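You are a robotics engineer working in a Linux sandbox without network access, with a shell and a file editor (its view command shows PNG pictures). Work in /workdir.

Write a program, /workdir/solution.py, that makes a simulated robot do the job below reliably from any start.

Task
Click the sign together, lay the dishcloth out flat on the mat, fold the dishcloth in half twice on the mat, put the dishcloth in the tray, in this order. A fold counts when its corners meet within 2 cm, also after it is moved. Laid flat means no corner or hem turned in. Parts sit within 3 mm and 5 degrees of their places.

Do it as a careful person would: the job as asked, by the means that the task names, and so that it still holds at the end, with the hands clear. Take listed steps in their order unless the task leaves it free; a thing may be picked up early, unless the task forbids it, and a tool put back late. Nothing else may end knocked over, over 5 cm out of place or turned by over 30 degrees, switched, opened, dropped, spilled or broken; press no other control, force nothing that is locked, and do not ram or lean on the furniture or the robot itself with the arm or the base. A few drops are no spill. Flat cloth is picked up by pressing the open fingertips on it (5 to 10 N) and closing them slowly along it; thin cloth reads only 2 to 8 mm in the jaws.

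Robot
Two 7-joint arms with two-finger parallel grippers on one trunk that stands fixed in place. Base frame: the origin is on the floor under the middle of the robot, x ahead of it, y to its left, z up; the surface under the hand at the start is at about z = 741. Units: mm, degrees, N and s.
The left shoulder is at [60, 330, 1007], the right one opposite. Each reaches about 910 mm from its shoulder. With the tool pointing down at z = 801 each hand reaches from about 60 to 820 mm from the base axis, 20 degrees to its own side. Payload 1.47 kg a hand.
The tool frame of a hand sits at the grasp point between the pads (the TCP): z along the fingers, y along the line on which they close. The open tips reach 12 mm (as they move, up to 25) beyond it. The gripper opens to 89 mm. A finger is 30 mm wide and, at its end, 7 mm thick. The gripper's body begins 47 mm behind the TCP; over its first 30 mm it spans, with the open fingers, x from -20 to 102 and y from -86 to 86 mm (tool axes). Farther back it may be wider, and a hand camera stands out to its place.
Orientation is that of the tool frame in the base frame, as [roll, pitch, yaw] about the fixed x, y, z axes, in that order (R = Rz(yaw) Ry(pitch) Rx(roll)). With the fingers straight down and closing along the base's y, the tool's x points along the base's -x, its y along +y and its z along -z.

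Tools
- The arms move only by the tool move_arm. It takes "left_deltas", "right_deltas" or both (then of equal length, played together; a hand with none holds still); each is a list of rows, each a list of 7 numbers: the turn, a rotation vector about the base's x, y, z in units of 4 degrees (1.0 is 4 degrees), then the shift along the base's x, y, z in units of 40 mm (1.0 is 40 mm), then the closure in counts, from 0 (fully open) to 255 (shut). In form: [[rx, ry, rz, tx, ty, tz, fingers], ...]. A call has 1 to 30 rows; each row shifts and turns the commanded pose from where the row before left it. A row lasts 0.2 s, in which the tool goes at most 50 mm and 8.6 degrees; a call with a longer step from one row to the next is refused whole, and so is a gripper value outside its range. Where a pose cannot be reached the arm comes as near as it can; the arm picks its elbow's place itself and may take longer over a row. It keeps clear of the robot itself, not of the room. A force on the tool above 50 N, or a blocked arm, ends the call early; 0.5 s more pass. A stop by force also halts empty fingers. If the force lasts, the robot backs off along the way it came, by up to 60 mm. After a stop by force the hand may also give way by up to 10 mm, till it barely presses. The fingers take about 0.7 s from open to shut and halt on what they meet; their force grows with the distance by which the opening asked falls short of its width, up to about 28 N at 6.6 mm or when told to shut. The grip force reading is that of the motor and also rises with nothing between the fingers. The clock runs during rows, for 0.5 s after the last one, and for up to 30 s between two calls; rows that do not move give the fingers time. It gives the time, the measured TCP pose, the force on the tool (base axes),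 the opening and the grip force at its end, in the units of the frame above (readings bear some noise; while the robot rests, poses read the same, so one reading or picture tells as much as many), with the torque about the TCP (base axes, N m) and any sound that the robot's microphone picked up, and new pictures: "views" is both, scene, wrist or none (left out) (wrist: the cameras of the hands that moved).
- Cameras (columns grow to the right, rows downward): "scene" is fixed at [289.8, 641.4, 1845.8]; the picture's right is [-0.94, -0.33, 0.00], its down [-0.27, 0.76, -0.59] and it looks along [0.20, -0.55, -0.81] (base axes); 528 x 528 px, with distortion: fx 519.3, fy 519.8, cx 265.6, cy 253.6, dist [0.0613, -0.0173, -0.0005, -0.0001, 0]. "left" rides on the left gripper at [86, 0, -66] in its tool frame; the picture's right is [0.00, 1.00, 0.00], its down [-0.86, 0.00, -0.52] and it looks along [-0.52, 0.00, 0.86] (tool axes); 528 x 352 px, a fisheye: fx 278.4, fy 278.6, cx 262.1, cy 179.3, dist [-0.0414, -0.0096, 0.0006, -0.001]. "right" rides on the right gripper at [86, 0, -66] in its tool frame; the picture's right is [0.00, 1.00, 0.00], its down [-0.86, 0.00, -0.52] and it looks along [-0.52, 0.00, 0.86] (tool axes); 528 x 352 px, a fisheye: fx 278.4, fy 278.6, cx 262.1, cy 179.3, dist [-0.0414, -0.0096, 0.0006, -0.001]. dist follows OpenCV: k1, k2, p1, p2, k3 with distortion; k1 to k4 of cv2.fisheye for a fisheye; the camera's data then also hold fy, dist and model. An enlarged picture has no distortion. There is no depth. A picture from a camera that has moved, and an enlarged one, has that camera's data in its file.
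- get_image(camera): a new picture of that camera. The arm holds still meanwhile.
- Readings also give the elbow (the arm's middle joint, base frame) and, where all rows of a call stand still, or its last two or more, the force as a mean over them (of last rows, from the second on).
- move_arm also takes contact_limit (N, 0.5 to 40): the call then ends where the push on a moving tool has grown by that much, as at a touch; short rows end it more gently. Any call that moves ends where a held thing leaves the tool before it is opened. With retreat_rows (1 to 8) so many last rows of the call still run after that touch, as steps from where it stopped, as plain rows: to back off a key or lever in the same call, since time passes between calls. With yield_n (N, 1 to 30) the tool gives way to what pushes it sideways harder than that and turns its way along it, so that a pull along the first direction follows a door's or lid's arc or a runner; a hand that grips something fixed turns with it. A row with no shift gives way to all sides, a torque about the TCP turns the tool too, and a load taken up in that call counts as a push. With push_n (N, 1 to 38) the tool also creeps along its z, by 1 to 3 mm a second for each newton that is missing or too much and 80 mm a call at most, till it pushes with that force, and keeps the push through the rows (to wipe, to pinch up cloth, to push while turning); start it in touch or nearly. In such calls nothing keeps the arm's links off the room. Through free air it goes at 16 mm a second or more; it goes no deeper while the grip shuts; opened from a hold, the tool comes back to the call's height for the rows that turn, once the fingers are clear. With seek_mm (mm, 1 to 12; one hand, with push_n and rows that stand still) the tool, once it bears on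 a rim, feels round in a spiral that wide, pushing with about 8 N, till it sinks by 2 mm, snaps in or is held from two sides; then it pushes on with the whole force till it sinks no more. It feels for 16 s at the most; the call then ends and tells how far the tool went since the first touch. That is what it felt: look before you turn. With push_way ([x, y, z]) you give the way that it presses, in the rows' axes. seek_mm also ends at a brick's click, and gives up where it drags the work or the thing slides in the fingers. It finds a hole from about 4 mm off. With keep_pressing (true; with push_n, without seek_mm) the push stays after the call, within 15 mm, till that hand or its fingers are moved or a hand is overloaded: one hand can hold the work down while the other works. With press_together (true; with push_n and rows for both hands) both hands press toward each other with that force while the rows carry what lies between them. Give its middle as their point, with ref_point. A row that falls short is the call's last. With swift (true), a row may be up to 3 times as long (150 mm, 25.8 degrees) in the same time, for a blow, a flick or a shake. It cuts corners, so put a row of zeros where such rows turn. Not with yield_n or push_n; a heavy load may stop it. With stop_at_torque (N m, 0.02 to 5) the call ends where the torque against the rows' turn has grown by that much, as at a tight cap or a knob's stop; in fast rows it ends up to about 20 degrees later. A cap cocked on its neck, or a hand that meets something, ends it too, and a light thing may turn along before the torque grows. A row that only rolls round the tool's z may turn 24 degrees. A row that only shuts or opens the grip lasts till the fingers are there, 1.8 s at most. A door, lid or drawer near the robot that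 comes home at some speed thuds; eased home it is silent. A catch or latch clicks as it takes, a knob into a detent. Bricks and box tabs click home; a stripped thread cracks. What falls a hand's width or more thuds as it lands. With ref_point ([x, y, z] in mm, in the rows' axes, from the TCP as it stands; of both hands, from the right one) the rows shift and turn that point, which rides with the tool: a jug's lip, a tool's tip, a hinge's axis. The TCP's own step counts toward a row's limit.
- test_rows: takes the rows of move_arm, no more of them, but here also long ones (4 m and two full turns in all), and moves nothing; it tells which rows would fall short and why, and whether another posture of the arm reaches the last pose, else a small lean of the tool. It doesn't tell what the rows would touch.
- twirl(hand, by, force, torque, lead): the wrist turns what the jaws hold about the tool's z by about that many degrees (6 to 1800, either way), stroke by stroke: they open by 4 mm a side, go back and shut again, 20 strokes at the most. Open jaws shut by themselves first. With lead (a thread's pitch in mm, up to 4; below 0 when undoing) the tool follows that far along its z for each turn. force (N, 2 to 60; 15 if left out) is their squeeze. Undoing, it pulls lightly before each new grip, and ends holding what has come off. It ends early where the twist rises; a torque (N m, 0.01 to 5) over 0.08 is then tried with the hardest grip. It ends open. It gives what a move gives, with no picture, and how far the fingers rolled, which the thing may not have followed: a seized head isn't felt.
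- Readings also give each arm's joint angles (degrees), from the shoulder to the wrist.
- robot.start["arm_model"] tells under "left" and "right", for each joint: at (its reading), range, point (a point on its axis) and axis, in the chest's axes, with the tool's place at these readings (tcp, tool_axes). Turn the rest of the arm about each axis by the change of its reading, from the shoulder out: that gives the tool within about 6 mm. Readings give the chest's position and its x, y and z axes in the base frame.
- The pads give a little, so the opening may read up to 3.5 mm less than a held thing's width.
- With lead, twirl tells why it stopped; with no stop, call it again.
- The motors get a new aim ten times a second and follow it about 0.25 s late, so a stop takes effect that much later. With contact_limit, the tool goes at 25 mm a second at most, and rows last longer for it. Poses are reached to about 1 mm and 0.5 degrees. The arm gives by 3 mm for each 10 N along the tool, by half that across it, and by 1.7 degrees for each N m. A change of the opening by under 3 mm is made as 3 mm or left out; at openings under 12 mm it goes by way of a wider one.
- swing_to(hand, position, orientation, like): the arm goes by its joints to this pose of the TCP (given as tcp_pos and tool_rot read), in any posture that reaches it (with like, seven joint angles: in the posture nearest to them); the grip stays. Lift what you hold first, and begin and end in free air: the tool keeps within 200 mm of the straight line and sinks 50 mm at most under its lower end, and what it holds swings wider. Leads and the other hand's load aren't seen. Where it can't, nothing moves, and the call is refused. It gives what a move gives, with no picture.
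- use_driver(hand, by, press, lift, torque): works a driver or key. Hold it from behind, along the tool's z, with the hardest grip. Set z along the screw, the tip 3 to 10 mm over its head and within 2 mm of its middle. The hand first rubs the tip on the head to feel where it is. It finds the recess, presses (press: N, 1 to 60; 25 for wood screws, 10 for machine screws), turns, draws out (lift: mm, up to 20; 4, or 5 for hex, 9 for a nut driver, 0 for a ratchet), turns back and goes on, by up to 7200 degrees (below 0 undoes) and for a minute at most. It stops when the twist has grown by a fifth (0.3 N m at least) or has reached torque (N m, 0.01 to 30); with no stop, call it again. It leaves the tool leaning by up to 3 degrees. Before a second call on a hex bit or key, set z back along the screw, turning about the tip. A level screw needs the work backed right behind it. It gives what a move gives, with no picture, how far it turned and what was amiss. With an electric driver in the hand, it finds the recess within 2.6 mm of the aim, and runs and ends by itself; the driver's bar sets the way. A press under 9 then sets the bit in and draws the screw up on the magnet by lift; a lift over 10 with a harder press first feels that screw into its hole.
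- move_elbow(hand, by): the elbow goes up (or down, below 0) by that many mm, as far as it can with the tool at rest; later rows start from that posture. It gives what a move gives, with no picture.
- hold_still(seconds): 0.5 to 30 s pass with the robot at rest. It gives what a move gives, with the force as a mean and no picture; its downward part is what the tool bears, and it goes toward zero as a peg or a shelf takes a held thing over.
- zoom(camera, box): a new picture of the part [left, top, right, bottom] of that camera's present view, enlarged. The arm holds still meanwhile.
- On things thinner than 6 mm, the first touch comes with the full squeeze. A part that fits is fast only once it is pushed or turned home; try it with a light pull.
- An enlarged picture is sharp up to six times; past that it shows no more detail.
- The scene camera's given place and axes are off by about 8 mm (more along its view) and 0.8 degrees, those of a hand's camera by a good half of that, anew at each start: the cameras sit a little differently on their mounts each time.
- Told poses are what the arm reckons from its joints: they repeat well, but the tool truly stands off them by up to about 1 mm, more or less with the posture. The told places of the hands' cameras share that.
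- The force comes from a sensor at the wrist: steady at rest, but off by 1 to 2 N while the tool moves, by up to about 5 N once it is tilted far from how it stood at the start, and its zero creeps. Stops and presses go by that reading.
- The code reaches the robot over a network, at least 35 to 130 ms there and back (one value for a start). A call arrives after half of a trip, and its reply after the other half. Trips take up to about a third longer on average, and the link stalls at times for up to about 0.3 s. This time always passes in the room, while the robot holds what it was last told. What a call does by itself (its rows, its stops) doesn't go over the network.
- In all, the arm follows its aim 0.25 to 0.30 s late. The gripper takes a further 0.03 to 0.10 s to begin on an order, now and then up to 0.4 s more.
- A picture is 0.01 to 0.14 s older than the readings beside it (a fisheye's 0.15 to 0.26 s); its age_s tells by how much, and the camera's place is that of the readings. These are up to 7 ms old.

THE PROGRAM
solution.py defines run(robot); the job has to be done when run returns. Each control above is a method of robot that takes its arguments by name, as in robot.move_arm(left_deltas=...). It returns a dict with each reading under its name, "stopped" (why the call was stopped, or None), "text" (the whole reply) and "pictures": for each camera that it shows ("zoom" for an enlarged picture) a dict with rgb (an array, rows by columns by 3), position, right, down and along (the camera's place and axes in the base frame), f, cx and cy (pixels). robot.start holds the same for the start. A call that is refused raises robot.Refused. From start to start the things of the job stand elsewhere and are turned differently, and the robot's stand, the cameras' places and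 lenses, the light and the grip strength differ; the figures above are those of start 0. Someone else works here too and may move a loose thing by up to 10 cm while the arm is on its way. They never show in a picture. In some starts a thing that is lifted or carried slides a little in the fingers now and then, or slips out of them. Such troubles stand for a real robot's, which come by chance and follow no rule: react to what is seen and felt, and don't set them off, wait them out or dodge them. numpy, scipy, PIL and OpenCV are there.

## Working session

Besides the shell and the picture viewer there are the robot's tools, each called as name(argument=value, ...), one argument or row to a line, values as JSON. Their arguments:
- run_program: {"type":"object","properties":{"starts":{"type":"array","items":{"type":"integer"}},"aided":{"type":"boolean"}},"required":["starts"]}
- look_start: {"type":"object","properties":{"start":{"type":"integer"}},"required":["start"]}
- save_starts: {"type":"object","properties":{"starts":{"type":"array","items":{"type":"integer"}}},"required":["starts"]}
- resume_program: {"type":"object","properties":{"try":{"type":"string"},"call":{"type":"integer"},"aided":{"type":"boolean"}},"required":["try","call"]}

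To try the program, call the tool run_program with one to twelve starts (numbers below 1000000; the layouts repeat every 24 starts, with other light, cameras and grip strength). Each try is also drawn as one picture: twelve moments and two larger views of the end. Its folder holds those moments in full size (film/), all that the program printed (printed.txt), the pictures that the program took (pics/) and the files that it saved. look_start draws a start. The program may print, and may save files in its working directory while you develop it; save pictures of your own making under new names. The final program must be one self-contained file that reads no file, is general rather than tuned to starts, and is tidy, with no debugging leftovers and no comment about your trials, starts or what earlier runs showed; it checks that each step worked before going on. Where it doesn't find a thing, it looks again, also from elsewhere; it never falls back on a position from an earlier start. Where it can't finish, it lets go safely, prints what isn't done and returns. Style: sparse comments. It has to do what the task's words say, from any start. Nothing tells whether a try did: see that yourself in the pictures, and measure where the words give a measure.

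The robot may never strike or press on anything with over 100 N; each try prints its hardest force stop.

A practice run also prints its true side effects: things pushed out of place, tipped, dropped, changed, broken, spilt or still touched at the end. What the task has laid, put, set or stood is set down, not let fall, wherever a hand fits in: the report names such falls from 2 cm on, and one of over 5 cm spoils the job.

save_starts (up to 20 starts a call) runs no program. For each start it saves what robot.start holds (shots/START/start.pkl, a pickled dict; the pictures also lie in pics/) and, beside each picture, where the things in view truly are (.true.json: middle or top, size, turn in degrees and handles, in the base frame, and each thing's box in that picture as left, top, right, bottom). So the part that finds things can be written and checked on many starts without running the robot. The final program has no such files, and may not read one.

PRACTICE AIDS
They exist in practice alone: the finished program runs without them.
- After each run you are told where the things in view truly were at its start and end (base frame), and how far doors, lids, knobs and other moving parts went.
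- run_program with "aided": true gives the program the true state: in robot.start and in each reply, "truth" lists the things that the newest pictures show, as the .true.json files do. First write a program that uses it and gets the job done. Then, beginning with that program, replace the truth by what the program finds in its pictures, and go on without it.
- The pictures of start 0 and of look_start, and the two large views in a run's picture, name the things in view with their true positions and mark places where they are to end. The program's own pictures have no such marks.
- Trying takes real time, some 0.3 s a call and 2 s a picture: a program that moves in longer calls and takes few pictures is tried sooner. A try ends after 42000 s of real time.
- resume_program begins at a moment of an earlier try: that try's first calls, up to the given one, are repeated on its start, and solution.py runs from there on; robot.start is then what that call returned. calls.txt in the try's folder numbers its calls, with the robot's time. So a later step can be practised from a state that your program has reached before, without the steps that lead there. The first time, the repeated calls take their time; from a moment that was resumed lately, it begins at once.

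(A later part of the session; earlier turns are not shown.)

```bash
cd /workdir; cat src/g_sign.py src/j_main.py
```

```text
# ---------------------------------------------------------------- handling the parts

SEATS = ((Post, Foot, (32, 0, 14)), (Post, Foot, (-32, 0, 14)), (Frame, Foot, (0, 0, 74)),
         (Card, Frame, (0, 0, 17)), (Clip, Card, (0, 0, 50)))


def locate(rig, kind):
    """A loose part of this kind; the table is searched again, and from under the cloth, if none is known."""
    for shift in (0, 60, -60, None):
        for part in sorted(rig.all(kind), key=lambda part: part.fumbled):
            if not part.host:
                if part.confirmed or inspect(rig, part):
                    if part.touches_cloth and kind is not Card:
                        uncover(rig)
                    if part.confirmed or inspect(rig, part):
                        return part
                rig.parts.remove(part)
        if shift is None:
            raise Hopeless(f"the {kind.__name__.lower()} was not found")
        if shift == 60 or not (shift or rig.dropped):
            uncover(rig)
        rig.doubted = []
        take_stock(rig, list(look_over(rig, shift)), [kind])


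def pick(hand, part, grip):
    p, R = compose(part.pose, grip.take)
    part.confirmed, part.fumbled = False, part.fumbled + 1
    hand.other.park()
    hand.grip(opening_for(grip.width))
    hand.go(p + Z * HOVER, R)
    if settle_on(hand.rig, part, [hand.eye.zoom(part.centre, 130)], 4) < (0.62 if part.fumbled == 1 else 0.42):
        raise Failed(f"the {part.name} has been moved")
    p, R = compose(part.pose, grip.take)
    hand.move(p + Z * 35, R, rest=1)
    hand.play(hand.line(p, step=5), contact_limit=5)
    if hand.p[2] < p[2] + 3:
        hand.grip(0)
    if not -4.5 < hand.width - grip.width < 2.5 or hand.width < 0.3:
        hand.grip(opening_for(grip.width))
        hand.move(hand.aim_p + Z * HOVER)
        raise Failed(f"the {part.name} was not gripped")
    R = hand.R @ grip.hold[1].T
    part.place(hand.p - R @ grip.hold[0], R, holder=hand)
    hand.held, hand.squeezed = part, float(hand.width)
    hand.move(hand.aim_p + Z * 18, step=4)
    hand.move(hand.aim_p + Z * (HOVER - 18), step=12)


def still_held(hand):
    if hand.width < hand.squeezed - min(2, hand.squeezed / 2):
        part, hand.held, hand.rig.dropped = hand.held, None, True
        hand.rig.parts.remove(part)
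        raise Failed(f"the {part.name} slipped out of the fingers")


def tool_for(hand, pose):
    """The pose of the tool that brings the held part to this pose."""
    p, R = hand.held.local
    return pose[0] - pose[1] @ R.T @ p, pose[1] @ R.T


def let_go(hand, pose, host=None):
    hand.grip(opening_for(hand.squeezed))
    part, hand.held = hand.held, None
    part.place(*pose, host=host)
    top = max(piece[:, 2].max() for piece in part.pieces())
    hand.move(at(hand.aim_p, max(hand.aim_p[2] + HOVER, top + 40)), step=12)


def set_down(hand, pose):
    p, R = tool_for(hand, pose)
    hand.go(p + Z * HOVER, R)
    still_held(hand)
    hand.move(p + Z * 14)
    hand.play(hand.line(p - Z * 3, step=3), contact_limit=2.5)
    let_go(hand, pose)


def watch(hand, point):
    """Brings the other camera to look at the point along this hand's closing line; returns the cameras that see it."""
    watcher = hand.other
    watcher.grip(89)
    spots = watcher.eye.vantages(point, watcher.outward(point) + np.arange(-60, 61, 20), (50, 65, 78), (270, 340), 8)
    arm = hand.body(hand.q[None], hand.width)[0]
    arm = arm[arm[:, 3] > 10]

    def drawback(spot):
        camera = spot[0] + spot[1] @ watcher.eye.place
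        line = np.linspace(camera, point, 12)[:-1, None]
        gap = (norm(line - arm[:, :3]) - arm[:, 3]).min()
        return (spot[3] + 12 * (1 - abs(unit(point - camera) @ hand.R[:, 1])) + max(0, 30 - gap) / 4
                + max(0, 45 - watcher.room(spot[2][None], 89)[0]) / 4)

    for spot in sorted(spots, key=drawback)[:3]:
        try:
            watcher.go(*spot[:3])
            return [hand.eye, watcher.eye]
        except Failed:
            continue
    return [hand.eye]


def sight_in(hand, eyes, foot, host):
    """Measures the held part and the sign with both cameras."""
    rig, part = hand.rig, hand.held
    views = [eye.zoom(part.centre, 140) for eye in eyes]
    if measure(rig, part, views, (4, 0.5, 4), (0.3, 4, 0.3), axes=hand.R) < 0.6:
        if measure(rig, part, views, (10, 0.5, 10), (0.5, 15, 0.5), (20, 16, 12, 8, 5, 3, 2, 1, 0.6), hand.R) < 0.42:
            raise Failed(f"the {part.name} is not seen in the fingers")
    views = [eye.zoom((foot.centre + host.centre) / 2, 170 + host.p[2] - TABLE) for eye in eyes]
    if settle_on(rig, foot, views, 6) < 0.35:
        raise Failed("the foot has been moved")
    if host is not foot:
        views = [eye.zoom(host.centre, 140) for eye in eyes]
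        measure(rig, host, views, (0.7, 0.7, 0.7), (0.7, 0.3, 0.5), (3, 2, 1, 0.6), host.R)


def click_in(hand, foot, host, seat):
    """Fits the held part into its seat, which is given in the host's frame."""
    part = hand.held
    p, R = tool_for(hand, compose(host.pose, seat))
    hand.other.park()
    hand.go(p + Z * HOVER, R)
    still_held(hand)
    eyes = watch(hand, (part.centre + compose(host.pose, seat)[0]) / 2)
    sight_in(hand, eyes, foot, host)
    pose = compose(host.pose, seat)
    p, R = tool_for(hand, pose)
    for along, across in ((0, 0), (0, 1), (0, -1), (1.3, 0), (-1.3, 0), (0, 2), (0, -2)):
        hand.home_in(p + host.R @ (along, across, 0) + Z * (part.travel + 5), R)
        zero = hand.force
        hand.play(hand.line(hand.aim_p - Z * (part.travel + 6), step=2), contact_limit=3)
        dbg(part.name, along, across, 'left', hand.p - p, hand.force)  #dbg
        if hand.p[2] > p[2] + part.resists:
            bear_down(hand, zero, 6, p[2])
            dbg('  pushed', hand.p - p, hand.force)  #dbg
        if hand.p[2] < p[2] + part.resists:
            break
    else:
        raise Failed(f"the {part.name} does not go in")
    home = bear_down(hand, zero, part.takes, p[2] - 5)
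    let_go(hand, pose, host)
    if not home:
        press_home(hand.rig, part)


def bear_down(hand, zero, limit, lowest):
    """Pushes straight down till a click is heard or the limit is reached, then eases off; tells whether it got so far.

    Under load the arm gives outward and pitches, which would jam the part; each step takes that back.
    """
    p, R, aim_R, home = hand.p, hand.R, hand.aim_R, False
    way = -Z - 0.27 * heading(hand.outward(p))
    for _ in range(20):
        sideways = at(0.3 * (hand.force - zero) + (p - hand.p) * (0.3 if hand.held else 1), 0)
        step = (hand.aim_p + min(3.5, limit / 3) * way + sideways, R @ hand.R.T @ hand.aim_R, None)
        stopped = hand.play([step, (None, None, None)])
        dbg2('     ', (hand.p - p).round(1), (hand.force - zero).round(1), stopped or '', 'snap' if 'snap' in hand.rig.reading['text'] else '')  #dbg
        home = "snap" in hand.rig.reading["text"] or (hand.force - zero)[2] > limit
        if home or stopped or hand.p[2] < lowest:
            break
    hand.play(hand.line(hand.p, aim_R, rows=4))
    return home


def press_home(rig, part):
    """Presses on the part from above with the shut fingertips, or with their lower edge where the tool has to lean."""
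    top, lift, ways = part.p + part.R[:, 2] * part.crown, Z * (part.height - part.crown + 30), []
    tilts = np.repeat((0, 15, 30), 4)
    tools = np.array([tool(bearing(part.R[:, 0]) + spin, tilt) for spin, tilt in zip(itertools.cycle((0, 90, 180, 270)), tilts)])
    places = top - tools[:, :, 2] * tip(0) + tools[:, :, 0] * 14 * (tilts > 0)[:, None]
    for hand in rig.hands:
        q, strain = hand.chain.postures(places, tools)
        strain = np.maximum(strain, hand.chain.solve(places + lift, tools, q, relax=0)[1])
        cost = strain + tilts / 5 + 100 * (hand.room(q, 0, [other for other in rig.parts if other.host], alone=True) < 5)
        cost += 50 * (part.crown < part.height) * (np.abs(tools[:, :, 0] @ part.R[:, 0]) > 0.5) * (tilts > 0)
        ways.append((cost.min(), hand, places[cost.argmin()], tools[cost.argmin()]))
    _, hand, p, R = min(ways, key=lambda way: way[0])
    hand.other.park()
    hand.grip(0)
    hand.go(p + lift, R)
    hand.home_in(p + Z * 14, R)
    zero = hand.force
    hand.play(hand.line(hand.aim_p - Z * 17, step=3), contact_limit=3)
    dbg('press left', hand.p - p, hand.side, round(np.degrees(np.arccos(-R[2, 2]))))  #dbg
    home = bear_down(hand, zero, 38, p[2] - 6)
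    hand.move(p + lift)
    return home


def proudness(rig, part):
    """How far a fitted part stands above its seat; None if it is not seen there."""
    foot, seat = rig.all(Foot)[0], part.local
    hands = sorted(rig.hands, key=lambda hand: norm(part.p - hand.chain.shoulder))
    for hand in hands:
        spots = hand.eye.vantages(part.centre, hand.outward(part.p) + np.arange(-40, 41, 20), (50, 65), (260,), alone=True)
        for spot in sorted(spots, key=lambda spot: spot[3] + 6 * abs(spot[1][:, 0] @ foot.R[:, 0]) - 4 * spot[1][2, 2])[:1]:
            hand.other.park()
            hand.grip(89)
            hand.go(*spot[:3])
            views = [hand.eye.zoom((part.centre + foot.centre) / 2, 150 + part.p[2] - TABLE)]
            rig.parts.remove(part)
            settle_on(rig, foot, views, 4)
            rig.parts.append(part)
            support = measure(rig, part, views, (0.7, 0.5, 5), (0.5, 1.5, 0.5), axes=part.R)
            proud, part.local = part.local[0][2] - seat[0][2], seat
            dbg('check', part.name, round(support, 2), round(proud, 1))  #dbg
            if support > 0.5:
                return proud
    return None


def back_off(rig):
    """Takes both hands up and away from whatever they are close to."""
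    for hand in rig.hands:
        hand.aim_p, hand.aim_R = hand.p, hand.R
        if hand.held is None and hand.opening < 20:
            hand.grip(45)
        if hand.room(hand.q[None], hand.width, alone=True)[0] < 25:
            hand.play(hand.line(hand.p + Z * 60, step=12))


def free_spot(rig):
    spots = np.array([rig.mat[0] + (dx, dy, 0) for dx in (0, -70, 60) for dy in (-40, -130, 40)])
    return spots[np.minimum(rig.clearance(np.c_[spots, np.zeros(len(spots))][:, None], floor=False), 130).argmax()]


def make_sure(rig, part):
    """Looks at a fitted part and presses it home if it stands proud."""
    for _ in range(3):
        proud = proudness(rig, part)
        if proud is None:
            rig.parts.remove(part)
            rig.dropped = True
            raise Failed(f"the {part.name} is not in its place")
        if proud < 2:
            return
        press_home(rig, part)
    raise Hopeless(f"the {part.name} does not go home")


def mount(rig, kind, host, place):
    """Gets one part into its place on the host, picking up from wherever a failed attempt has left off."""
    foot, seat, troubles = rig.all(Foot)[0], (np.array(place, float), np.eye(3)), 0
    for _ in range(10):
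        hand = next((hand for hand in rig.hands if hand.held), None)
        fitted = [part for part in rig.all(kind) if part.host and norm(part.local[0] - place) < 10]
        try:
            if fitted:
                return make_sure(rig, fitted[0])
            if hand:
                still_held(hand)
                if not inspect(rig, foot):
                    raise Failed("the foot was not found")
                if troubles % 2 == 0 and hand.held.rests(foot.p):
                    put_aside(hand)
                    continue
            else:
                part = locate(rig, kind)
                hand, grip, pose, final = plan(rig, part, compose(host.pose, seat), free_spot(rig))
                dbg('PLAN', part.name, hand.side, final)  #dbg
                pick(hand, part, grip)
                if not final:
                    set_down(hand, pose)
                    continue
                seat = seat[0], host.R.T @ pose[1]
            click_in(hand, foot, host, seat)
        except Failed as why:
            print(f"Trying again: {why}.")
            troubles += 1
            back_off(rig)
    raise Hopeless(f"the {kind.__name__.lower()} could not be fitted")


def put_aside(hand):
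    """Sets the held part down on the mat in the way that suits the arm best."""
    part = hand.held
    rests = part.rests(free_spot(hand.rig))
    rests += [(p, R @ turn(Z, spin)) for p, R in rests for spin in part.spins if type(part) is Post]
    hold = (-part.local[1].T @ part.local[0], part.local[1].T)
    hand.held = None
    cost = effort(hand, [Grip(hold, hold, hand.squeezed, True, 0)], rests, part)[0]
    hand.held = part
    if not np.isfinite(cost.min()):
        raise Failed(f"the {part.name} cannot be set down")
    hand.other.park()
    set_down(hand, rests[cost.argmin()])


def build_sign(rig):
    for kind, host, place in SEATS:
        mount(rig, kind, next(part for part in rig.all(host) if host is Foot or part.host), place)


# ---------------------------------------------------------------- the job

def persist(rig, step, *arguments):
    """Runs a step, which begins by looking, until it has worked."""
    for attempt in range(3):
        try:
            return step(rig, attempt, *arguments)
        except Failed as why:
            print(f"Trying again: {why}.")
            back_off(rig)
    raise Hopeless("it failed three times")


def first_fold(rig, attempt):
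    cloth = lay_out(rig, rig.mat[0] + Y * (0 if attempt else 350))
    rig.left_to_do.pop("laying the cloth out", None)
    with contextlib.suppress(Failed):
        see_tray(rig)
    place, yaw = strip_place(rig)
    dbg('place', fmt(place - rig.mat[0]), round(yaw)); ORDER[:] = [ORDER[i] for i in (1, 2, 3, 0)]  #dbg
    fold_lengthwise(rig, cloth, place, yaw)
    return place


def second_fold(rig, attempt, place):
    strip = see_cloth(rig, place, HALF)
    report(rig, strip, 'strip')  #dbg
    if not strip.is_neat(0.88 - 0.03 * attempt):
        raise Failed("the first fold is not neat")
    return fold_across(rig, strip)


def into_tray(rig, attempt, place):
    see_tray(rig)
    quarter = see_cloth(rig, place, QUARTER)
    report(rig, quarter, 'quarter'); rig.right.eye.zoom(quarter.p, 260)  #dbg
    if not quarter.is_neat(0.88 - 0.03 * attempt):
        raise Failed("the second fold is not neat")
    rig.left_to_do.pop("folding the cloth", None)
    put_away(rig, quarter, SPINE_BITE)


def check_tray(rig, attempt):
    laid = Cloth(see_tray(rig), QUARTER)
    report(rig, laid, 'tray'); rig.right.eye.zoom(laid.p, 300)  #dbg
    if not laid.is_neat(0.8):
        raise Hopeless("the cloth does not lie folded in the tray")


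def withdraw(rig):
    """Sets down whatever is still held and takes the hands away."""
    for hand in rig.hands:
        with contextlib.suppress(Failed):
            if hand.held:
                put_aside(hand)
    for hand in rig.hands * 2:
        with contextlib.suppress(Failed):
            back_off(rig)
            hand.park()


def do_sign(rig):
    build_sign(rig)
    rig.left_to_do.pop("clicking the sign together")


def do_cloth(rig):
    place = persist(rig, first_fold)
    place = persist(rig, second_fold, place)
    persist(rig, into_tray, place)
    persist(rig, check_tray)
    rig.left_to_do.pop("putting the cloth in the tray")


def run(robot):
    rig = Rig(robot)
    rig.left_to_do = dict.fromkeys(("clicking the sign together", "laying the cloth out", "folding the cloth", "putting the cloth in the tray"))
    try:
        survey(rig)
        do_sign(rig)
        keep(rig)  #dbg
        do_cloth(rig)
    except (Failed, Hopeless) as why:
        print(f"Stopped: {why}.")
    withdraw(rig)
    print(f"Not done: {'; '.join(rig.left_to_do)}." if rig.left_to_do else "Done.")
```

```bash
cd /workdir; cat src/h_cloth.py src/i_fold.py
```

```text
# ---------------------------------------------------------------- seeing the cloth

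OPEN, HALF, QUARTER = (400, 282), (400, 141), (200, 141)
CORNERS = np.array([(-1, -1), (1, -1), (1, 1), (-1, 1)])


class Cloth:
    """The cloth's outline as a rectangle of the given size; x runs along it, to the left or away from the robot."""

    def __init__(self, chart, size):
        fabric, ground = chart.layer("cloth", MAT + 1), sum(chart.layer(shade, MAT + 1) for shade in ("mat", "table", "tray"))
        ground = np.minimum(ground, 1)
        mask = largest(grown(grown(grown(fabric > 0.5, 3), -8), 5))
        self.size, self.area = np.array(size, float), mask.sum() * CELL ** 2
        self.match, self.p, self.yaw = chart.slab(np.float32(mask) - ground, size, range(-44, 136, 4))
        fall = np.dstack(np.gradient(cv2.GaussianBlur(np.float32(mask), (0, 0), 1.5)))
        rim = mask & ~grown(mask, -CELL) & grown(ground > 0.5, 8)
        self.rim = (chart.grid[rim] - unit(fall[rim] + 1e-9) * CELL / 2 - self.p[:2]) @ self.R[:2, :2]
        self.corners = np.array([self.point(self.corner(signs)) for signs in CORNERS])

    R = property(lambda self: turn(Z, self.yaw))

    @property
    def warp(self):
        """How far the worst corner lies from that of a true rectangle."""
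        ideal, seen = (CORNERS * self.size / 2) @ (1, 1j), (self.corners - self.corners.mean(0)) @ (1, 1j, 0)
        return np.abs(seen - ideal * np.exp(1j * np.angle(np.vdot(ideal, seen)))).max()

    def is_neat(self, match=0.88):
        return self.match > match and 0.9 < self.area / self.size.prod() < 1.15

    def point(self, local):
        return at(self.p + self.R[:, :2] @ local, MAT)

    def edge(self, axis, sign, place, reach=40):
        """Where the outline crosses this axis on this side, at a place along the other axis."""
        across, along = self.rim[:, axis], self.rim[:, 1 - axis]
        near = ((np.abs(across - sign * self.size[axis] / 2) < 25) & (np.abs(along - place) < reach)
                & (np.abs(along) < self.size[1 - axis] / 2 - 14))
        if near.sum() < 8:
            return sign * self.size[axis] / 2
        return least_squares(lambda v: v[0] + v[1] * (along[near] - place) - across[near],
                             (np.median(across[near]), 0), loss="soft_l1").x[0]

    def corner(self, signs):
        return np.array([self.edge(axis, signs[axis], signs[1 - axis] * self.size[1 - axis] / 2, 90) for axis in (0, 1)])


def look_down(hand, place):
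    """A list with a wide picture of this place from above; it is empty if the hand cannot get there."""
    spots = hand.eye.vantages(place, (0, hand.outward(place)), (31, 40, 50), (400,), 12)
    hand.grip(89)
    for spot in sorted(spots, key=lambda spot: spot[3] + 10 * spot[1][2, 2] + 4 * abs(spot[1][1, 0]))[:2]:
        with contextlib.suppress(Failed):
            hand.go(*spot[:3])
            return [hand.eye.wide()]
    return []


def bare_chart(rig, views, leftmost=np.inf):
    if not views:
        raise Failed("no camera can be brought over the cloth")
    chart = Chart(views, rig.low - 12, np.minimum(rig.high, (np.inf, leftmost)))
    mask_known(rig, chart)
    return chart


def see_cloth(rig, centre, size):
    """Measures the cloth in a picture by each hand."""
    views = []
    for hand in rig.hands:
        hand.other.park()
        views += look_down(hand, centre + Y * hand.sign * size[0] / 5)
    return Cloth(bare_chart(rig, views), size)


# ---------------------------------------------------------------- laying the cloth out

Stance = collections.namedtuple("Stance", "cost hand track posture bodies")


def stances(hand, tracks, opening, drawbacks=0, marks=7):
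    """Those tracks of poses that the arm can follow, the easiest first."""
    marks = np.linspace(0, len(tracks[0]) - 1, marks).astype(int)
    p, R = (np.array([[track[i][k] for track in tracks] for i in marks]) for k in (0, 1))
    first, worst = hand.chain.postures(p[0] + Z * 60, R[0])
    q, bodies = first, []
    for pose in zip(p, R):
        q, strain = hand.chain.solve(*pose, q, relax=6)
        worst = np.maximum(worst, strain)
        bodies.append(hand.body(q, opening))
    bodies = np.stack(bodies, 1)
    gap = hand.rig.clearance(bodies, floor=False).min(1)
    cost = worst + np.maximum(0, 25 - gap) / 3 + drawbacks
    return [Stance(cost[i], hand, tracks[i], first[i], bodies[i]) for i in cost.argsort() if worst[i] < 15 and gap[i] > 4]


def easiest(choices):
    if not choices:
        raise Failed("the hand cannot reach the cloth")
    return min(choices, key=lambda stance: stance.cost)


def best_pair(lefts, rights, apart=45):
    """The easiest two stances in which the arms keep apart."""
    for pair in sorted(itertools.product(lefts, rights), key=lambda pair: pair[0].cost + pair[1].cost)[:1500]:
        a, b = (stance.bodies[:, stance.bodies[0, :, 3] > 10] for stance in pair)
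        if (norm(a[:, :, None, :3] - b[:, None, :, :3]) - a[:, :, None, 3] - b[:, None, :, 3]).min() > apart:
            return pair
    raise Failed("the hands cannot reach the cloth")


def together(hands, tracks, **options):
    """Plays the tracks to their ends; cloth that merely brushes past open fingers is no reason to stop."""
    rig = hands[0].rig
    while tracks[0]:
        stopped = rig.play(dict(zip(hands, tracks)), **options)
        if stopped and ("left the tool" not in stopped or all(track[0][2] is None and hand.opening == 0
                                                              for hand, track in zip(hands, tracks))):
            raise Failed(stopped)
        tracks = [track[rig.rows_played:] for track in tracks]


def approach(chosen, opening):
    """Brings the hands to just above the beginnings of their tracks."""
    hands = [stance.hand for stance in chosen]
    order = sorted(chosen, key=lambda stance: stance.hand.sign * stance.track[0][0][1])
    order[0].hand.other.park()
    for stance in order:
        stance.hand.grip(opening)
        stance.hand.go(stance.track[0][0] + Z * 60, stance.track[0][1], stance.posture)
    together(hands, [[(stance.track[0][0] + Z * z, None, None) for z in (40, 22, 10, 5, 5)] for stance in chosen])
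    return hands


def rise(hands):
    together(hands, [[(hand.aim_p + Z * z, None, None) for z in (8, 20, 40, 65, 90)] for hand in hands])


def pressings(hand, way, places):
    """Stances for pressing on one of these places of the cloth (along, across, drawback) as it goes its way."""
    tracks, drawbacks = [], []
    for (along, across, drawback), spin, tilt in itertools.product(places, range(0, 360, 45), (0, 22)):
        tips = [at(pose, MAT) + turn(Z, pose[2]) @ (along, across, 0) for pose in way]
        tools = [tool(pose[2] + spin, tilt) for pose in way]
        if min(p[0] for p in tips) > hand.rig.low[0] + 36:
            tracks.append([(p - R[:, 2] * tip(45) + Z * 15 * sin(tilt), R) for p, R in zip(tips, tools)])
            drawbacks.append(drawback + tilt / 3)
    return stances(hand, tracks, 45, np.array(drawbacks)) if tracks else []


def slide(chosen):
    """Draws the cloth along under the fingertips."""
    hands = approach(chosen, 45)
    press = dict(push_n=6, push_way=[0, 0, -1])
    together(hands, [[(None, None, None)] * 5 for _ in hands], **press)
    together(hands, [[(at(p, stance.hand.aim_p[2]), R, None) for p, R in stance.track] for stance in chosen], **press)
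    rise(hands)


def uncover(rig):
    """Draws the cloth back from the parts, as far as it can hang over the table's edge without sliding off."""
    if rig.uncovered:
        return
    cloth = see_cloth(rig, rig.mat[0] + Y * 350, OPEN)
    report(rig, cloth, 'cover')  #dbg
    far = (cloth.corners[1] + cloth.corners[2]) / 2
    pull = min(85, far[0] - rig.low[0] - 250)
    if pull > 20 and abs(cloth.yaw) < 40:
        way = np.linspace(at(cloth.p, cloth.yaw), at(cloth.p - X * pull, cloth.yaw), 8)
        choices = []
        for hand in rig.hands:
            sides = hand.sign * np.array([105, 75, 45])
            alongs = (rig.low[0] + 42 + pull - cloth.p[0] + sides * sin(cloth.yaw)) / cos(cloth.yaw)
            choices.append(pressings(hand, way, list(zip(alongs, sides, (0, 2, 5)))))
        slide(best_pair(*choices))
    rig.uncovered = True
    for part in rig.parts:
        part.confirmed &= norm(part.p - far) > 220


def way_round(cloth, centre, yaw):
    """Poses (x, y, yaw) that swing the cloth round its far corner, which first draws back from what stands behind."""
    corner = np.array([200, -141, 0])
    start, end = cloth.p + cloth.R @ corner, centre + turn(Z, yaw) @ corner
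    way = []
    for t in np.linspace(0, 1, 2 + int((7 * abs(yaw - cloth.yaw) + norm(end - start)) / 18)):
        shares = (min(1, 2.5 * t), t * t, 0) if start[0] > end[0] else (min(1, 2.5 * t), t, 0)
        now = cloth.yaw + (yaw - cloth.yaw) * t
        way.append(at(start + (end - start) * shares - turn(Z, now) @ corner, now))
    return way


def swing_round(rig, cloth, centre, yaw):
    way = way_round(cloth, centre, yaw)
    pair = best_pair(pressings(rig.left, way, [(160, -105, 0), (125, -105, 3), (160, -60, 3), (165, -10, 6)]),
                     pressings(rig.right, way, [(along, -105, along / 15 + 11) for along in range(-155, 70, 20)]))
    dbg('slide', [(float(s.cost.round(1)), fmt((s.track[0][0] - cloth.p) @ cloth.R)) for s in pair])  #dbg
    slide(pair)


def square_up(rig, cloth, centre, yaw):
    """Draws the two corners of one long edge to their places, which pulls the rest straight."""
    R = turn(Z, yaw)
    misses = CORNERS * OPEN / 2 - ((cloth.corners - centre) @ R)[:, :2]
    pair = max(((1, 0), (2, 3)), key=lambda pair: sum(norm(misses[i]) + misses[i, 1] * CORNERS[i, 1] for i in pair))
    choices = []
    for hand, i in zip(rig.hands, pair):
        begin = cloth.corners[i] - R[:, :2] @ (CORNERS[i] * 36)
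        end = begin + R[:, :2] @ (misses[i] + CORNERS[i] * (2, 0))
        choices.append(pressings(hand, np.linspace(at(begin, yaw), at(end, yaw), 8), [(0, 0, 0)]))
    dbg('square', pair, fmt(misses))  #dbg
    slide(best_pair(*choices))


def lay_out(rig, place):
    centre, yaw = rig.mat
    hem = centre + np.linspace((-141, -200, 10), (141, -200, 10), 9)
    goal = centre + Y * np.clip(35 - rig.fixtures["tray"][0].distance(hem).min(), 0, 14)
    for _ in range(6):
        cloth = see_cloth(rig, place, OPEN)
        report(rig, cloth, 'open')  #dbg
        on_mat = (np.abs((cloth.corners - centre) @ turn(Z, yaw))[:, :2] < (160, 226)).all()
        if on_mat and cloth.warp < 7:
            return cloth
        if norm(cloth.p - goal) > 45 or abs(cloth.yaw - yaw - 90) > 12:
            swing_round(rig, cloth, goal, yaw + 90)
        else:
            square_up(rig, cloth, goal, yaw + 90)
        place = centre
    raise Hopeless("the cloth could not be laid out on the mat")


# ---------------------------------------------------------------- folding

DOWN = [0, 0, -1]
END_BITE, SPINE_BITE = 44, 30


def ease(n):
    return (1 - cos(180 * ramp(n))) / 2


@contextlib.contextmanager
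def hollow_tray(rig):
    """Lets the tray count by its sloping walls alone."""
    tray = rig.fixtures["tray"][0]
    rig.fixtures["tray"] = [Box(tray.centre + tray.R[:, axis] * sign * (tray.half[axis] - inset), tray.R @ turn((Y, -X)[axis], sign * lean),
                                np.where(np.arange(3) == axis, 6, (*(2 * tray.half[:2]), 64 / cos(lean))))
                            for axis, inset, lean in ((0, 33, 45), (1, 22, 32)) for sign in (1, -1)]
    try:
        yield tray
    finally:
        rig.fixtures["tray"] = [tray]


def strip_place(rig):
    """Place and direction for the first fold: in easy reach, pointing at the tray, and so far from it that a hand gets at its end."""
    first = rig.mat[0] + X * np.clip(CFG['px'] - rig.mat[0][0], -30, 30)
    yaw = np.clip(bearing(first - X * 22 - tray_goal(rig.fixtures["tray"][0], first)), 90 - CFG['al'], 90 + CFG['al'])
    places = first + np.outer(range(0, 91, 5), Y)
    shapes = rig.right.shape(places - heading(yaw) * 188 + Z * tip(52), np.tile(tool(yaw - 90), (len(places), 1, 1)), 52)
    with hollow_tray(rig):
        return places[np.minimum(rig.clearance(shapes, floor=False), 12).argmax()], yaw


def tray_goal(tray, p):
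    """The point on the tray's long axis, near its middle, that is best reached from p."""
    return tray.centre + tray.R[:, 0] * np.clip((p - tray.centre) @ tray.R[:, 0], -CFG['gx'], CFG['gx'])


def fold_track(p, R, middle, goal, way, twist, hang=151):
    """Lifts the cloth till it hangs and lays it down, dragging the hem at first so that it trails."""
    lay = polyline([(-hang - 30, hang), (-hang - 15, hang - 20), (60 - hang, hang - 50), (-3, 11), (-2, 10)], 16)
    top = goal - way * (hang + 30)
    centres = ([(middle + Z * hang * t, 0) for t in (0, *ramp(12))]
               + [(middle + (top - middle) * t + Z * hang, t) for t in (*ease(14), 1, 1, 1)]
               + [(goal + way * d + Z * z, 1) for d, z in (*lay, (0, 7))])
    return [(centre + turn(Z, twist * t) @ (p - middle), turn(Z, twist * t) @ R) for centre, t in centres]


def bear_on(hands, push):
    """Presses the open fingertips down and rolls each tool till both its fingers bear alike."""
    idle = [(hand.force, hand.torque) for hand in hands]
    tools = [hand.aim_R for hand in hands]
    for rows in (8, 5, 5, 5, 5):
        together(hands, [[(None, R, None)] * rows for R in tools], push_n=push, push_way=DOWN)
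        axes, levers = [np.cross(R[:, 1], Z) for R in tools], []
        for hand, (force, torque), axis in zip(hands, idle, axes):
            load = hand.force - force
            levers.append((1000 * (hand.torque - torque) @ axis - tip(hand.opening) * load @ hand.R[:, 1]) / max(load[2], 3))
        dbg2('level', np.round(levers))  #dbg
        if np.abs(levers).max() < 4:
            break
        tools = [turn(axis, np.clip(lever, -35, 35) * push / 260) @ R for axis, lever, R in zip(axes, levers, tools)]


def pinch(hands, opening):
    together(hands, [[(None, None, None)] * 3] * len(hands))
    bear_on(hands, 8)
    closing = [(None, None, opening * (1 - t)) for t in ramp(10)] + [(None, None, 0)] * 2
    together(hands, [closing] * len(hands), push_n=8, push_way=DOWN)
    dbg2('pinch', [float(hand.width) for hand in hands])  #dbg
    if min(hand.width for hand in hands) < 1.2:
        together(hands, [[(hand.aim_p + Z * 6, None, w) for w in (20, 40, 50, 50)] for hand in hands])
        rise(hands)
        raise Failed("the cloth was not pinched")


def fold_lengthwise(rig, cloth, place, yaw):
    """Pinches both ends of the middle line, lifts the cloth till it hangs double and lays it down toward the robot."""
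    ends = (cloth.corners[1] + cloth.corners[2]) / 2, (cloth.corners[0] + cloth.corners[3]) / 2
    middle, along = (ends[0] + ends[1]) / 2, unit(ends[0] - ends[1])
    way, choices = heading(yaw + 90), []
    for hand, end in zip(rig.hands, ends):
        p = end - along * hand.sign * 22 + Z * tip(50)
        tracks = [fold_track(p, tool(bearing(along) + spin), middle, place + way * 70, way, yaw - bearing(along)) for spin in (0, 180)]
        choices.append(stances(hand, tracks, 50, marks=12))
    pair = best_pair(*choices)
    hands = approach(pair, 50)
    pinch(hands, 50)
    together(hands, [[(p, R, None) for p, R in stance.track[1:]] for stance in pair])
    dbg2('held', [float(h.width) for h in hands])  #dbg
    together(hands, [[(hand.aim_p + way * w / 2, None, w) for w in (10, 20, 30, 40, 50, 50)] for hand in hands])
    rise(hands)


def scoop(stance, outward, bite, thickness):
    """Takes all layers at an edge: one finger holds them down while the other, bearing on the mat, sweeps them up."""
    hand, opening, R, axis = stance.hand, bite + 8, stance.track[0][1], np.cross(outward, Z)
    roll, push = np.degrees(thickness / (opening + 7)), 11
    approach([stance], opening)
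    hand.play(hand.line(R=turn(axis, -roll) @ R) + [(None, None, None)] * 3)
    force, torque = hand.force, hand.torque
    for _ in range(5):
        together([hand], [[(None, turn(axis, -roll) @ R, None)] * 6], push_n=push)
        load = hand.force - force
        miss = 0.08 * (opening + 7) - (1000 * (hand.torque - torque) @ axis - tip(opening) * load @ outward) / max(load[2], 3)
        dbg2('miss %.1f roll %.2f' % (miss, roll), hand.p, load)  #dbg
        if abs(miss) < 4:
            break
        roll += np.clip(miss, -20, 20) * push / 220
    start = hand.aim_p
    sweep = [(start - outward * opening / 2 * t, turn(axis, -roll - 2.2 * t) @ R, opening * (1 - t)) for t in ramp(10)]
    together([hand], [sweep + [(None, None, 0)] * 6], push_n=push)
    low = hand.aim_p
    w = float(hand.width)  #dbg
    together([hand], [hand.line(low + Z * 30 - outward * 3, R, step=8) + [(None, None, None)] * 2])
    dbg('scoop', w, float(hand.width))  #dbg
    if hand.width < 0.6 * thickness:
        together([hand], [hand.line(low + Z * 10, step=8) + [(low + Z * 10 + outward * w / 2, None, w) for w in range(14, 85, 14)]])
        rise([hand])
        raise Failed("not all layers of the cloth were taken")


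def flip_track(p, R, along, goal, pull):
    """Draws the scooped end back and carries it over; there one finger stays put while the end unrolls, then brushes over it."""
    lifted = p + along * (END_BITE / 2 + 7) + Z * 30
    begin = lifted - along * (pull + min(21, 3 * pull))
    end = goal - along * (pull + END_BITE + CFG['d1']) + Z * (16 + tip(0))
    drag = [lifted + (begin - lifted) * t for t in ease(8)]
    arc = [begin + (end - begin) * s + Z * 120 * sin(180 * t) for s, t in zip(ease(28), ramp(28))]
    release = [end + along * w / 2 for w in (12, 20, 30, 40, 50, 60, 70, 70)]
    brush = [end + along * (35 + d) - Z * z for d, z in polyline([(0, 0), (10, 16 - CFG['zb']), (42, 16 - CFG['zb']), (54, 0)], 9)]
    return [(q, R) for q in (p, *drag, *arc, *release, *brush)]


def fold_across(rig, strip):
    """Scoops up the right end and turns it over onto the other; returns where the cloth then lies."""
    along, ends = strip.R[:, 0], []
    for end, inset in ((-1, 70), (1, 70 + CFG['sh'])):
        across = strip.edge(1, 1, end * 165) - inset
        ends.append(strip.point((strip.edge(0, end, across, 25), across)))
    p = ends[0] + along * (END_BITE / 2 - 4) + Z * (tip(END_BITE + 8) + 2)
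    pull = np.clip((ends[1] - rig.mat[0]) @ along - 205, CFG['pull'], 70)
    with hollow_tray(rig):
        tracks = [flip_track(p, tool(bearing(along) + spin), along, ends[1], pull) for spin in (90, -90)]
        stance = easiest([stance for hand in rig.hands for stance in stances(hand, tracks, END_BITE + 8, marks=16)])
    scoop(stance, -along, END_BITE, 2.2)
    rows = [(p, R, w) for (p, R), w in zip(stance.track[1:], [None] * 36 + [12, 20, 30, 40, 50, 60] + [70] * 20)]
    for phase in (rows[:22], rows[22:36], rows[36:44], rows[44:]):
        together([stance.hand], [phase])
        QUIETLY(laid, rig, {22: 'top %.0f' % pull, 14: 'down', 8: 'open'}.get(len(phase), 'brushed'), np.cross(Z, along), along)  #dbg
    rise([stance.hand])
    return ends[1] - along * (100 + pull)


# ---------------------------------------------------------------- putting the cloth away

def see_tray(rig):
    """Places the tray afresh and returns a chart of it."""
    rig.left.park()
    tray = rig.fixtures["tray"][0]
    views = [view for d in (-70, 70) for view in look_down(rig.right, at(tray.centre, TABLE) + tray.R[:, 0] * d)]
    views = views or look_down(rig.right, at(tray.centre, TABLE) + (-60, 90, 0))
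    if not views:
        raise Failed("no camera can be brought over the tray")
    find_tray(rig, Chart(views))
    centre = rig.fixtures["tray"][0].centre
    return Chart(views, centre - (210, 130, 0), centre + (210, 130, 0))


def ways_over(tray, p, outward):
    """Tracks that draw the cloth by its spine over the tray's rim and lay it on the floor behind."""
    across = tray.R[:, 1]
    goal = tray_goal(tray, p)
    ahead, length = unit(at(goal - p, 0)), norm(at(goal - p, 0))
    rim = length - 137 / abs(ahead @ across)
    way = polyline([(0, 30), (max(5, rim - 130), 35), (max(10, rim - 50), CFG['H']), (rim + 110, CFG['H']), (length + CFG['dx'], 24)], CFG['v'])
    for spin, lean in itertools.product((90, -90), (36, 28, 20, 12)):
        R, axis, twist = tool(bearing(outward) + spin), np.cross(Z, ahead), wrap(bearing(ahead) - bearing(outward))
        track = []
        for i, (s, z) in enumerate(way):
            t = min(1, (i + 1) * CFG['v'] / 120)
            now = turn(axis, lean * t) @ turn(Z, twist * t) @ R
            track.append((at(p, MAT) + ahead * s + Z * z - now[:, 2] * tip(0), now))
        parted = track[-1][0] + turn(axis, lean) @ -ahead * 14
        leaving = [(parted + ahead * 35 * t + Z * 60 * t * t, now) for t in ramp(8)]
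        yield [(p, R), *track, *leaving], (45 - lean) / 3


def put_away(rig, quarter, bite):
    """Scoops up the spine, which lies toward the tray, and draws the cloth in."""
    hand, outward = rig.right, -quarter.R[:, 0]
    p = quarter.point((quarter.edge(0, -1, CFG['so'], 25), CFG['so'])) - outward * (bite / 2 - 4) + Z * (tip(bite + 8) + 2)
    with hollow_tray(rig) as tray:
        tracks, drawbacks = zip(*ways_over(tray, p - outward * (bite / 2 + 7) + Z * 30, outward))
        stance = easiest(stances(hand, [[(p, track[0][1]), *track] for track in tracks], 34, np.array(drawbacks), 24))
    dbg2('way', stance.cost.round(1), stance.track[-1][1][:, 2], 'heading %.0f' % bearing(stance.track[-9][0] - p))  #dbg
    scoop(stance, outward, bite, 3.4)
    rows = [(p, R, None) for p, R in stance.track[2:]]
    laid(rig, 's', np.cross(outward, Z), -outward)  #dbg
    together([hand], [rows[:-8]])
    QUIETLY(laid, rig, 'c', np.cross(outward, Z), -outward)  #dbg
    up = hand.aim_R[:, 1] * np.sign(hand.aim_R[2, 1])
    together([hand], [[(hand.aim_p + up * (w - 6) / 2, None, w) for w in (14, 22, 34, 34)] + rows[-8:]])
    rise([hand])
    hand.move(at(tray.centre, 960), tool(bearing(hand.aim_R[:, 0])))
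```

```bash
cd /workdir; ls runs | tail -15; for d in runs/132*; do echo == $d; grep FAILED $d/log.txt | head -20; done
```

```text
131_start82
131_start86
131_start91
132_start84
132_start85
132_start86
132_start87
132_start88
132_start89
132_start90
132_start91
132_start92
132_start93
132_start94
132_start95
== runs/132_start84
#114 FAILED swing_to was refused: it found no way there; nothing moved < call _logged swing go click_in
== runs/132_start85
#245 FAILED the frame is not seen in the fingers < sight_in click_in mount build_sign do_sign
#357 FAILED no clear way for the left arm < route go park see_cloth uncover
#360 FAILED no clear way for the left arm < route go park see_cloth uncover
#363 FAILED no clear way for the left arm < route go park see_cloth uncover
#366 FAILED no clear way for the left arm < route go park see_cloth uncover
#369 FAILED no clear way for the left arm < route go park see_cloth uncover
#372 FAILED no clear way for the left arm < route go park see_cloth uncover
#375 FAILED no clear way for the left arm < route go park see_cloth uncover
#378 FAILED no clear way for the left arm < route go park see_cloth uncover
#381 FAILED no clear way for the left arm < route go park see_cloth uncover
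#384 FAILED no clear way for the left arm < route go park see_cloth uncover
#384 FAILED no clear way for the left arm < route go park withdraw run
#384 FAILED no clear way for the left arm < route go park withdraw run
== runs/132_start86
#90 FAILED swing_to was refused: it found no way there; nothing moved < call _logged swing go inspect
#434 FAILED the left hand did not arrive: out of reach < move let_go click_in mount build_sign
== runs/132_start87
#151 FAILED swing_to was refused: it found no way there; nothing moved < call _logged swing go click_in
#188 FAILED the right arm was stopped: stopped (right hand): the held thing left the tool; the commanded pose is now the measured one < swing go click_in mount build_sign
#188 FAILED the frame slipped out of the fingers < still_held mount build_sign do_sign run
#215 FAILED no hand can take the frame < plan plan mount build_sign do_sign
#219 FAILED no hand can take the frame < plan plan mount build_sign do_sign
#223 FAILED no hand can take the frame < plan plan mount build_sign do_sign
#227 FAILED no hand can take the frame < plan plan mount build_sign do_sign
#231 FAILED no hand can take the frame < plan plan mount build_sign do_sign
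#235 FAILED no hand can take the frame < plan plan mount build_sign do_sign
#239 FAILED no hand can take the frame < plan plan mount build_sign do_sign
#243 FAILED no hand can take the frame < plan plan mount build_sign do_sign
== runs/132_start88
#126 FAILED swing_to was refused: it found no way there; nothing moved < call _logged swing go click_in
#185 FAILED the post has been moved < pick mount build_sign do_sign run
#249 FAILED swing_to was refused: it found no way there; nothing moved < call _logged swing go click_in
#250 FAILED swing_to was refused: it found no way there; nothing moved < call _logged swing swing go
== runs/132_start89
#115 FAILED the right arm was stopped: stopped (right hand): the held thing left the tool; the commanded pose is now the measured one < swing go click_in mount build_sign
#115 FAILED the post slipped out of the fingers < still_held mount build_sign do_sign run
#212 FAILED swing_to was refused: it found no way there; nothing moved < call _logged swing go click_in
#380 FAILED no clear way for the left arm < route go park see_cloth lay_out
#459 FAILED no clear way for the right arm < route go look_down see_tray into_tray
#459 FAILED no clear way for the right arm < route go look_down see_tray into_tray
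== runs/132_start90
== runs/132_start91
== runs/132_start92
#172 FAILED the post was not gripped < pick mount build_sign do_sign run
#198 FAILED no clear way for the right arm < route go pick mount build_sign
#212 FAILED no clear way for the right arm < route go set_down mount build_sign
#221 FAILED the right arm cannot reach [668.   1. 839.] < go click_in mount build_sign do_sign
#402 FAILED the left arm was stopped: stopped (left hand): the held thing left the tool; the commanded pose is now the measured one < swing go click_in mount build_sign
#402 FAILED the clip slipped out of the fingers < still_held mount build_sign do_sign run
#429 FAILED no hand can take the clip < plan plan mount build_sign do_sign
#433 FAILED no hand can take the clip < plan plan mount build_sign do_sign
#437 FAILED no hand can take the clip < plan plan mount build_sign do_sign
#441 FAILED no hand can take the clip < plan plan mount build_sign do_sign
#445 FAILED no hand can take the clip < plan plan mount build_sign do_sign
#449 FAILED no hand can take the clip < plan plan mount build_sign do_sign
#453 FAILED no hand can take the clip < plan plan mount build_sign do_sign
#457 FAILED no hand can take the clip < plan plan mount build_sign do_sign
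== runs/132_start93
#177 FAILED the right arm was stopped: stopped (right hand): the held thing left the tool; the commanded pose is now the measured one < swing go click_in mount build_sign
#177 FAILED the post slipped out of the fingers < still_held mount build_sign do_sign run
#216 FAILED the post was not gripped < pick mount build_sign do_sign run
#232 FAILED the post was not gripped < pick mount build_sign do_sign run
#246 FAILED the post was not gripped < pick mount build_sign do_sign run
#260 FAILED the post was not gripped < pick mount build_sign do_sign run
#275 FAILED the left hand did not arrive: stopped in row 3 (left hand): the held thing left the tool; the commanded pose is now the measured one < move pick mount build_sign do_sign
#276 FAILED the post slipped out of the fingers < still_held mount build_sign do_sign run
#368 FAILED no clear way for the right arm < route go inspect take_stock locate
== runs/132_start94
#115 FAILED swing_to was refused: it found no way there; nothing moved < call _logged swing go click_in
#173 FAILED swing_to was refused: it found no way there; nothing moved < call _logged swing go click_in
#368 FAILED no clear way for the left arm < route go park see_cloth lay_out
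== runs/132_start95
#116 FAILED swing_to was refused: it found no way there; nothing moved < call _logged swing go click_in
```

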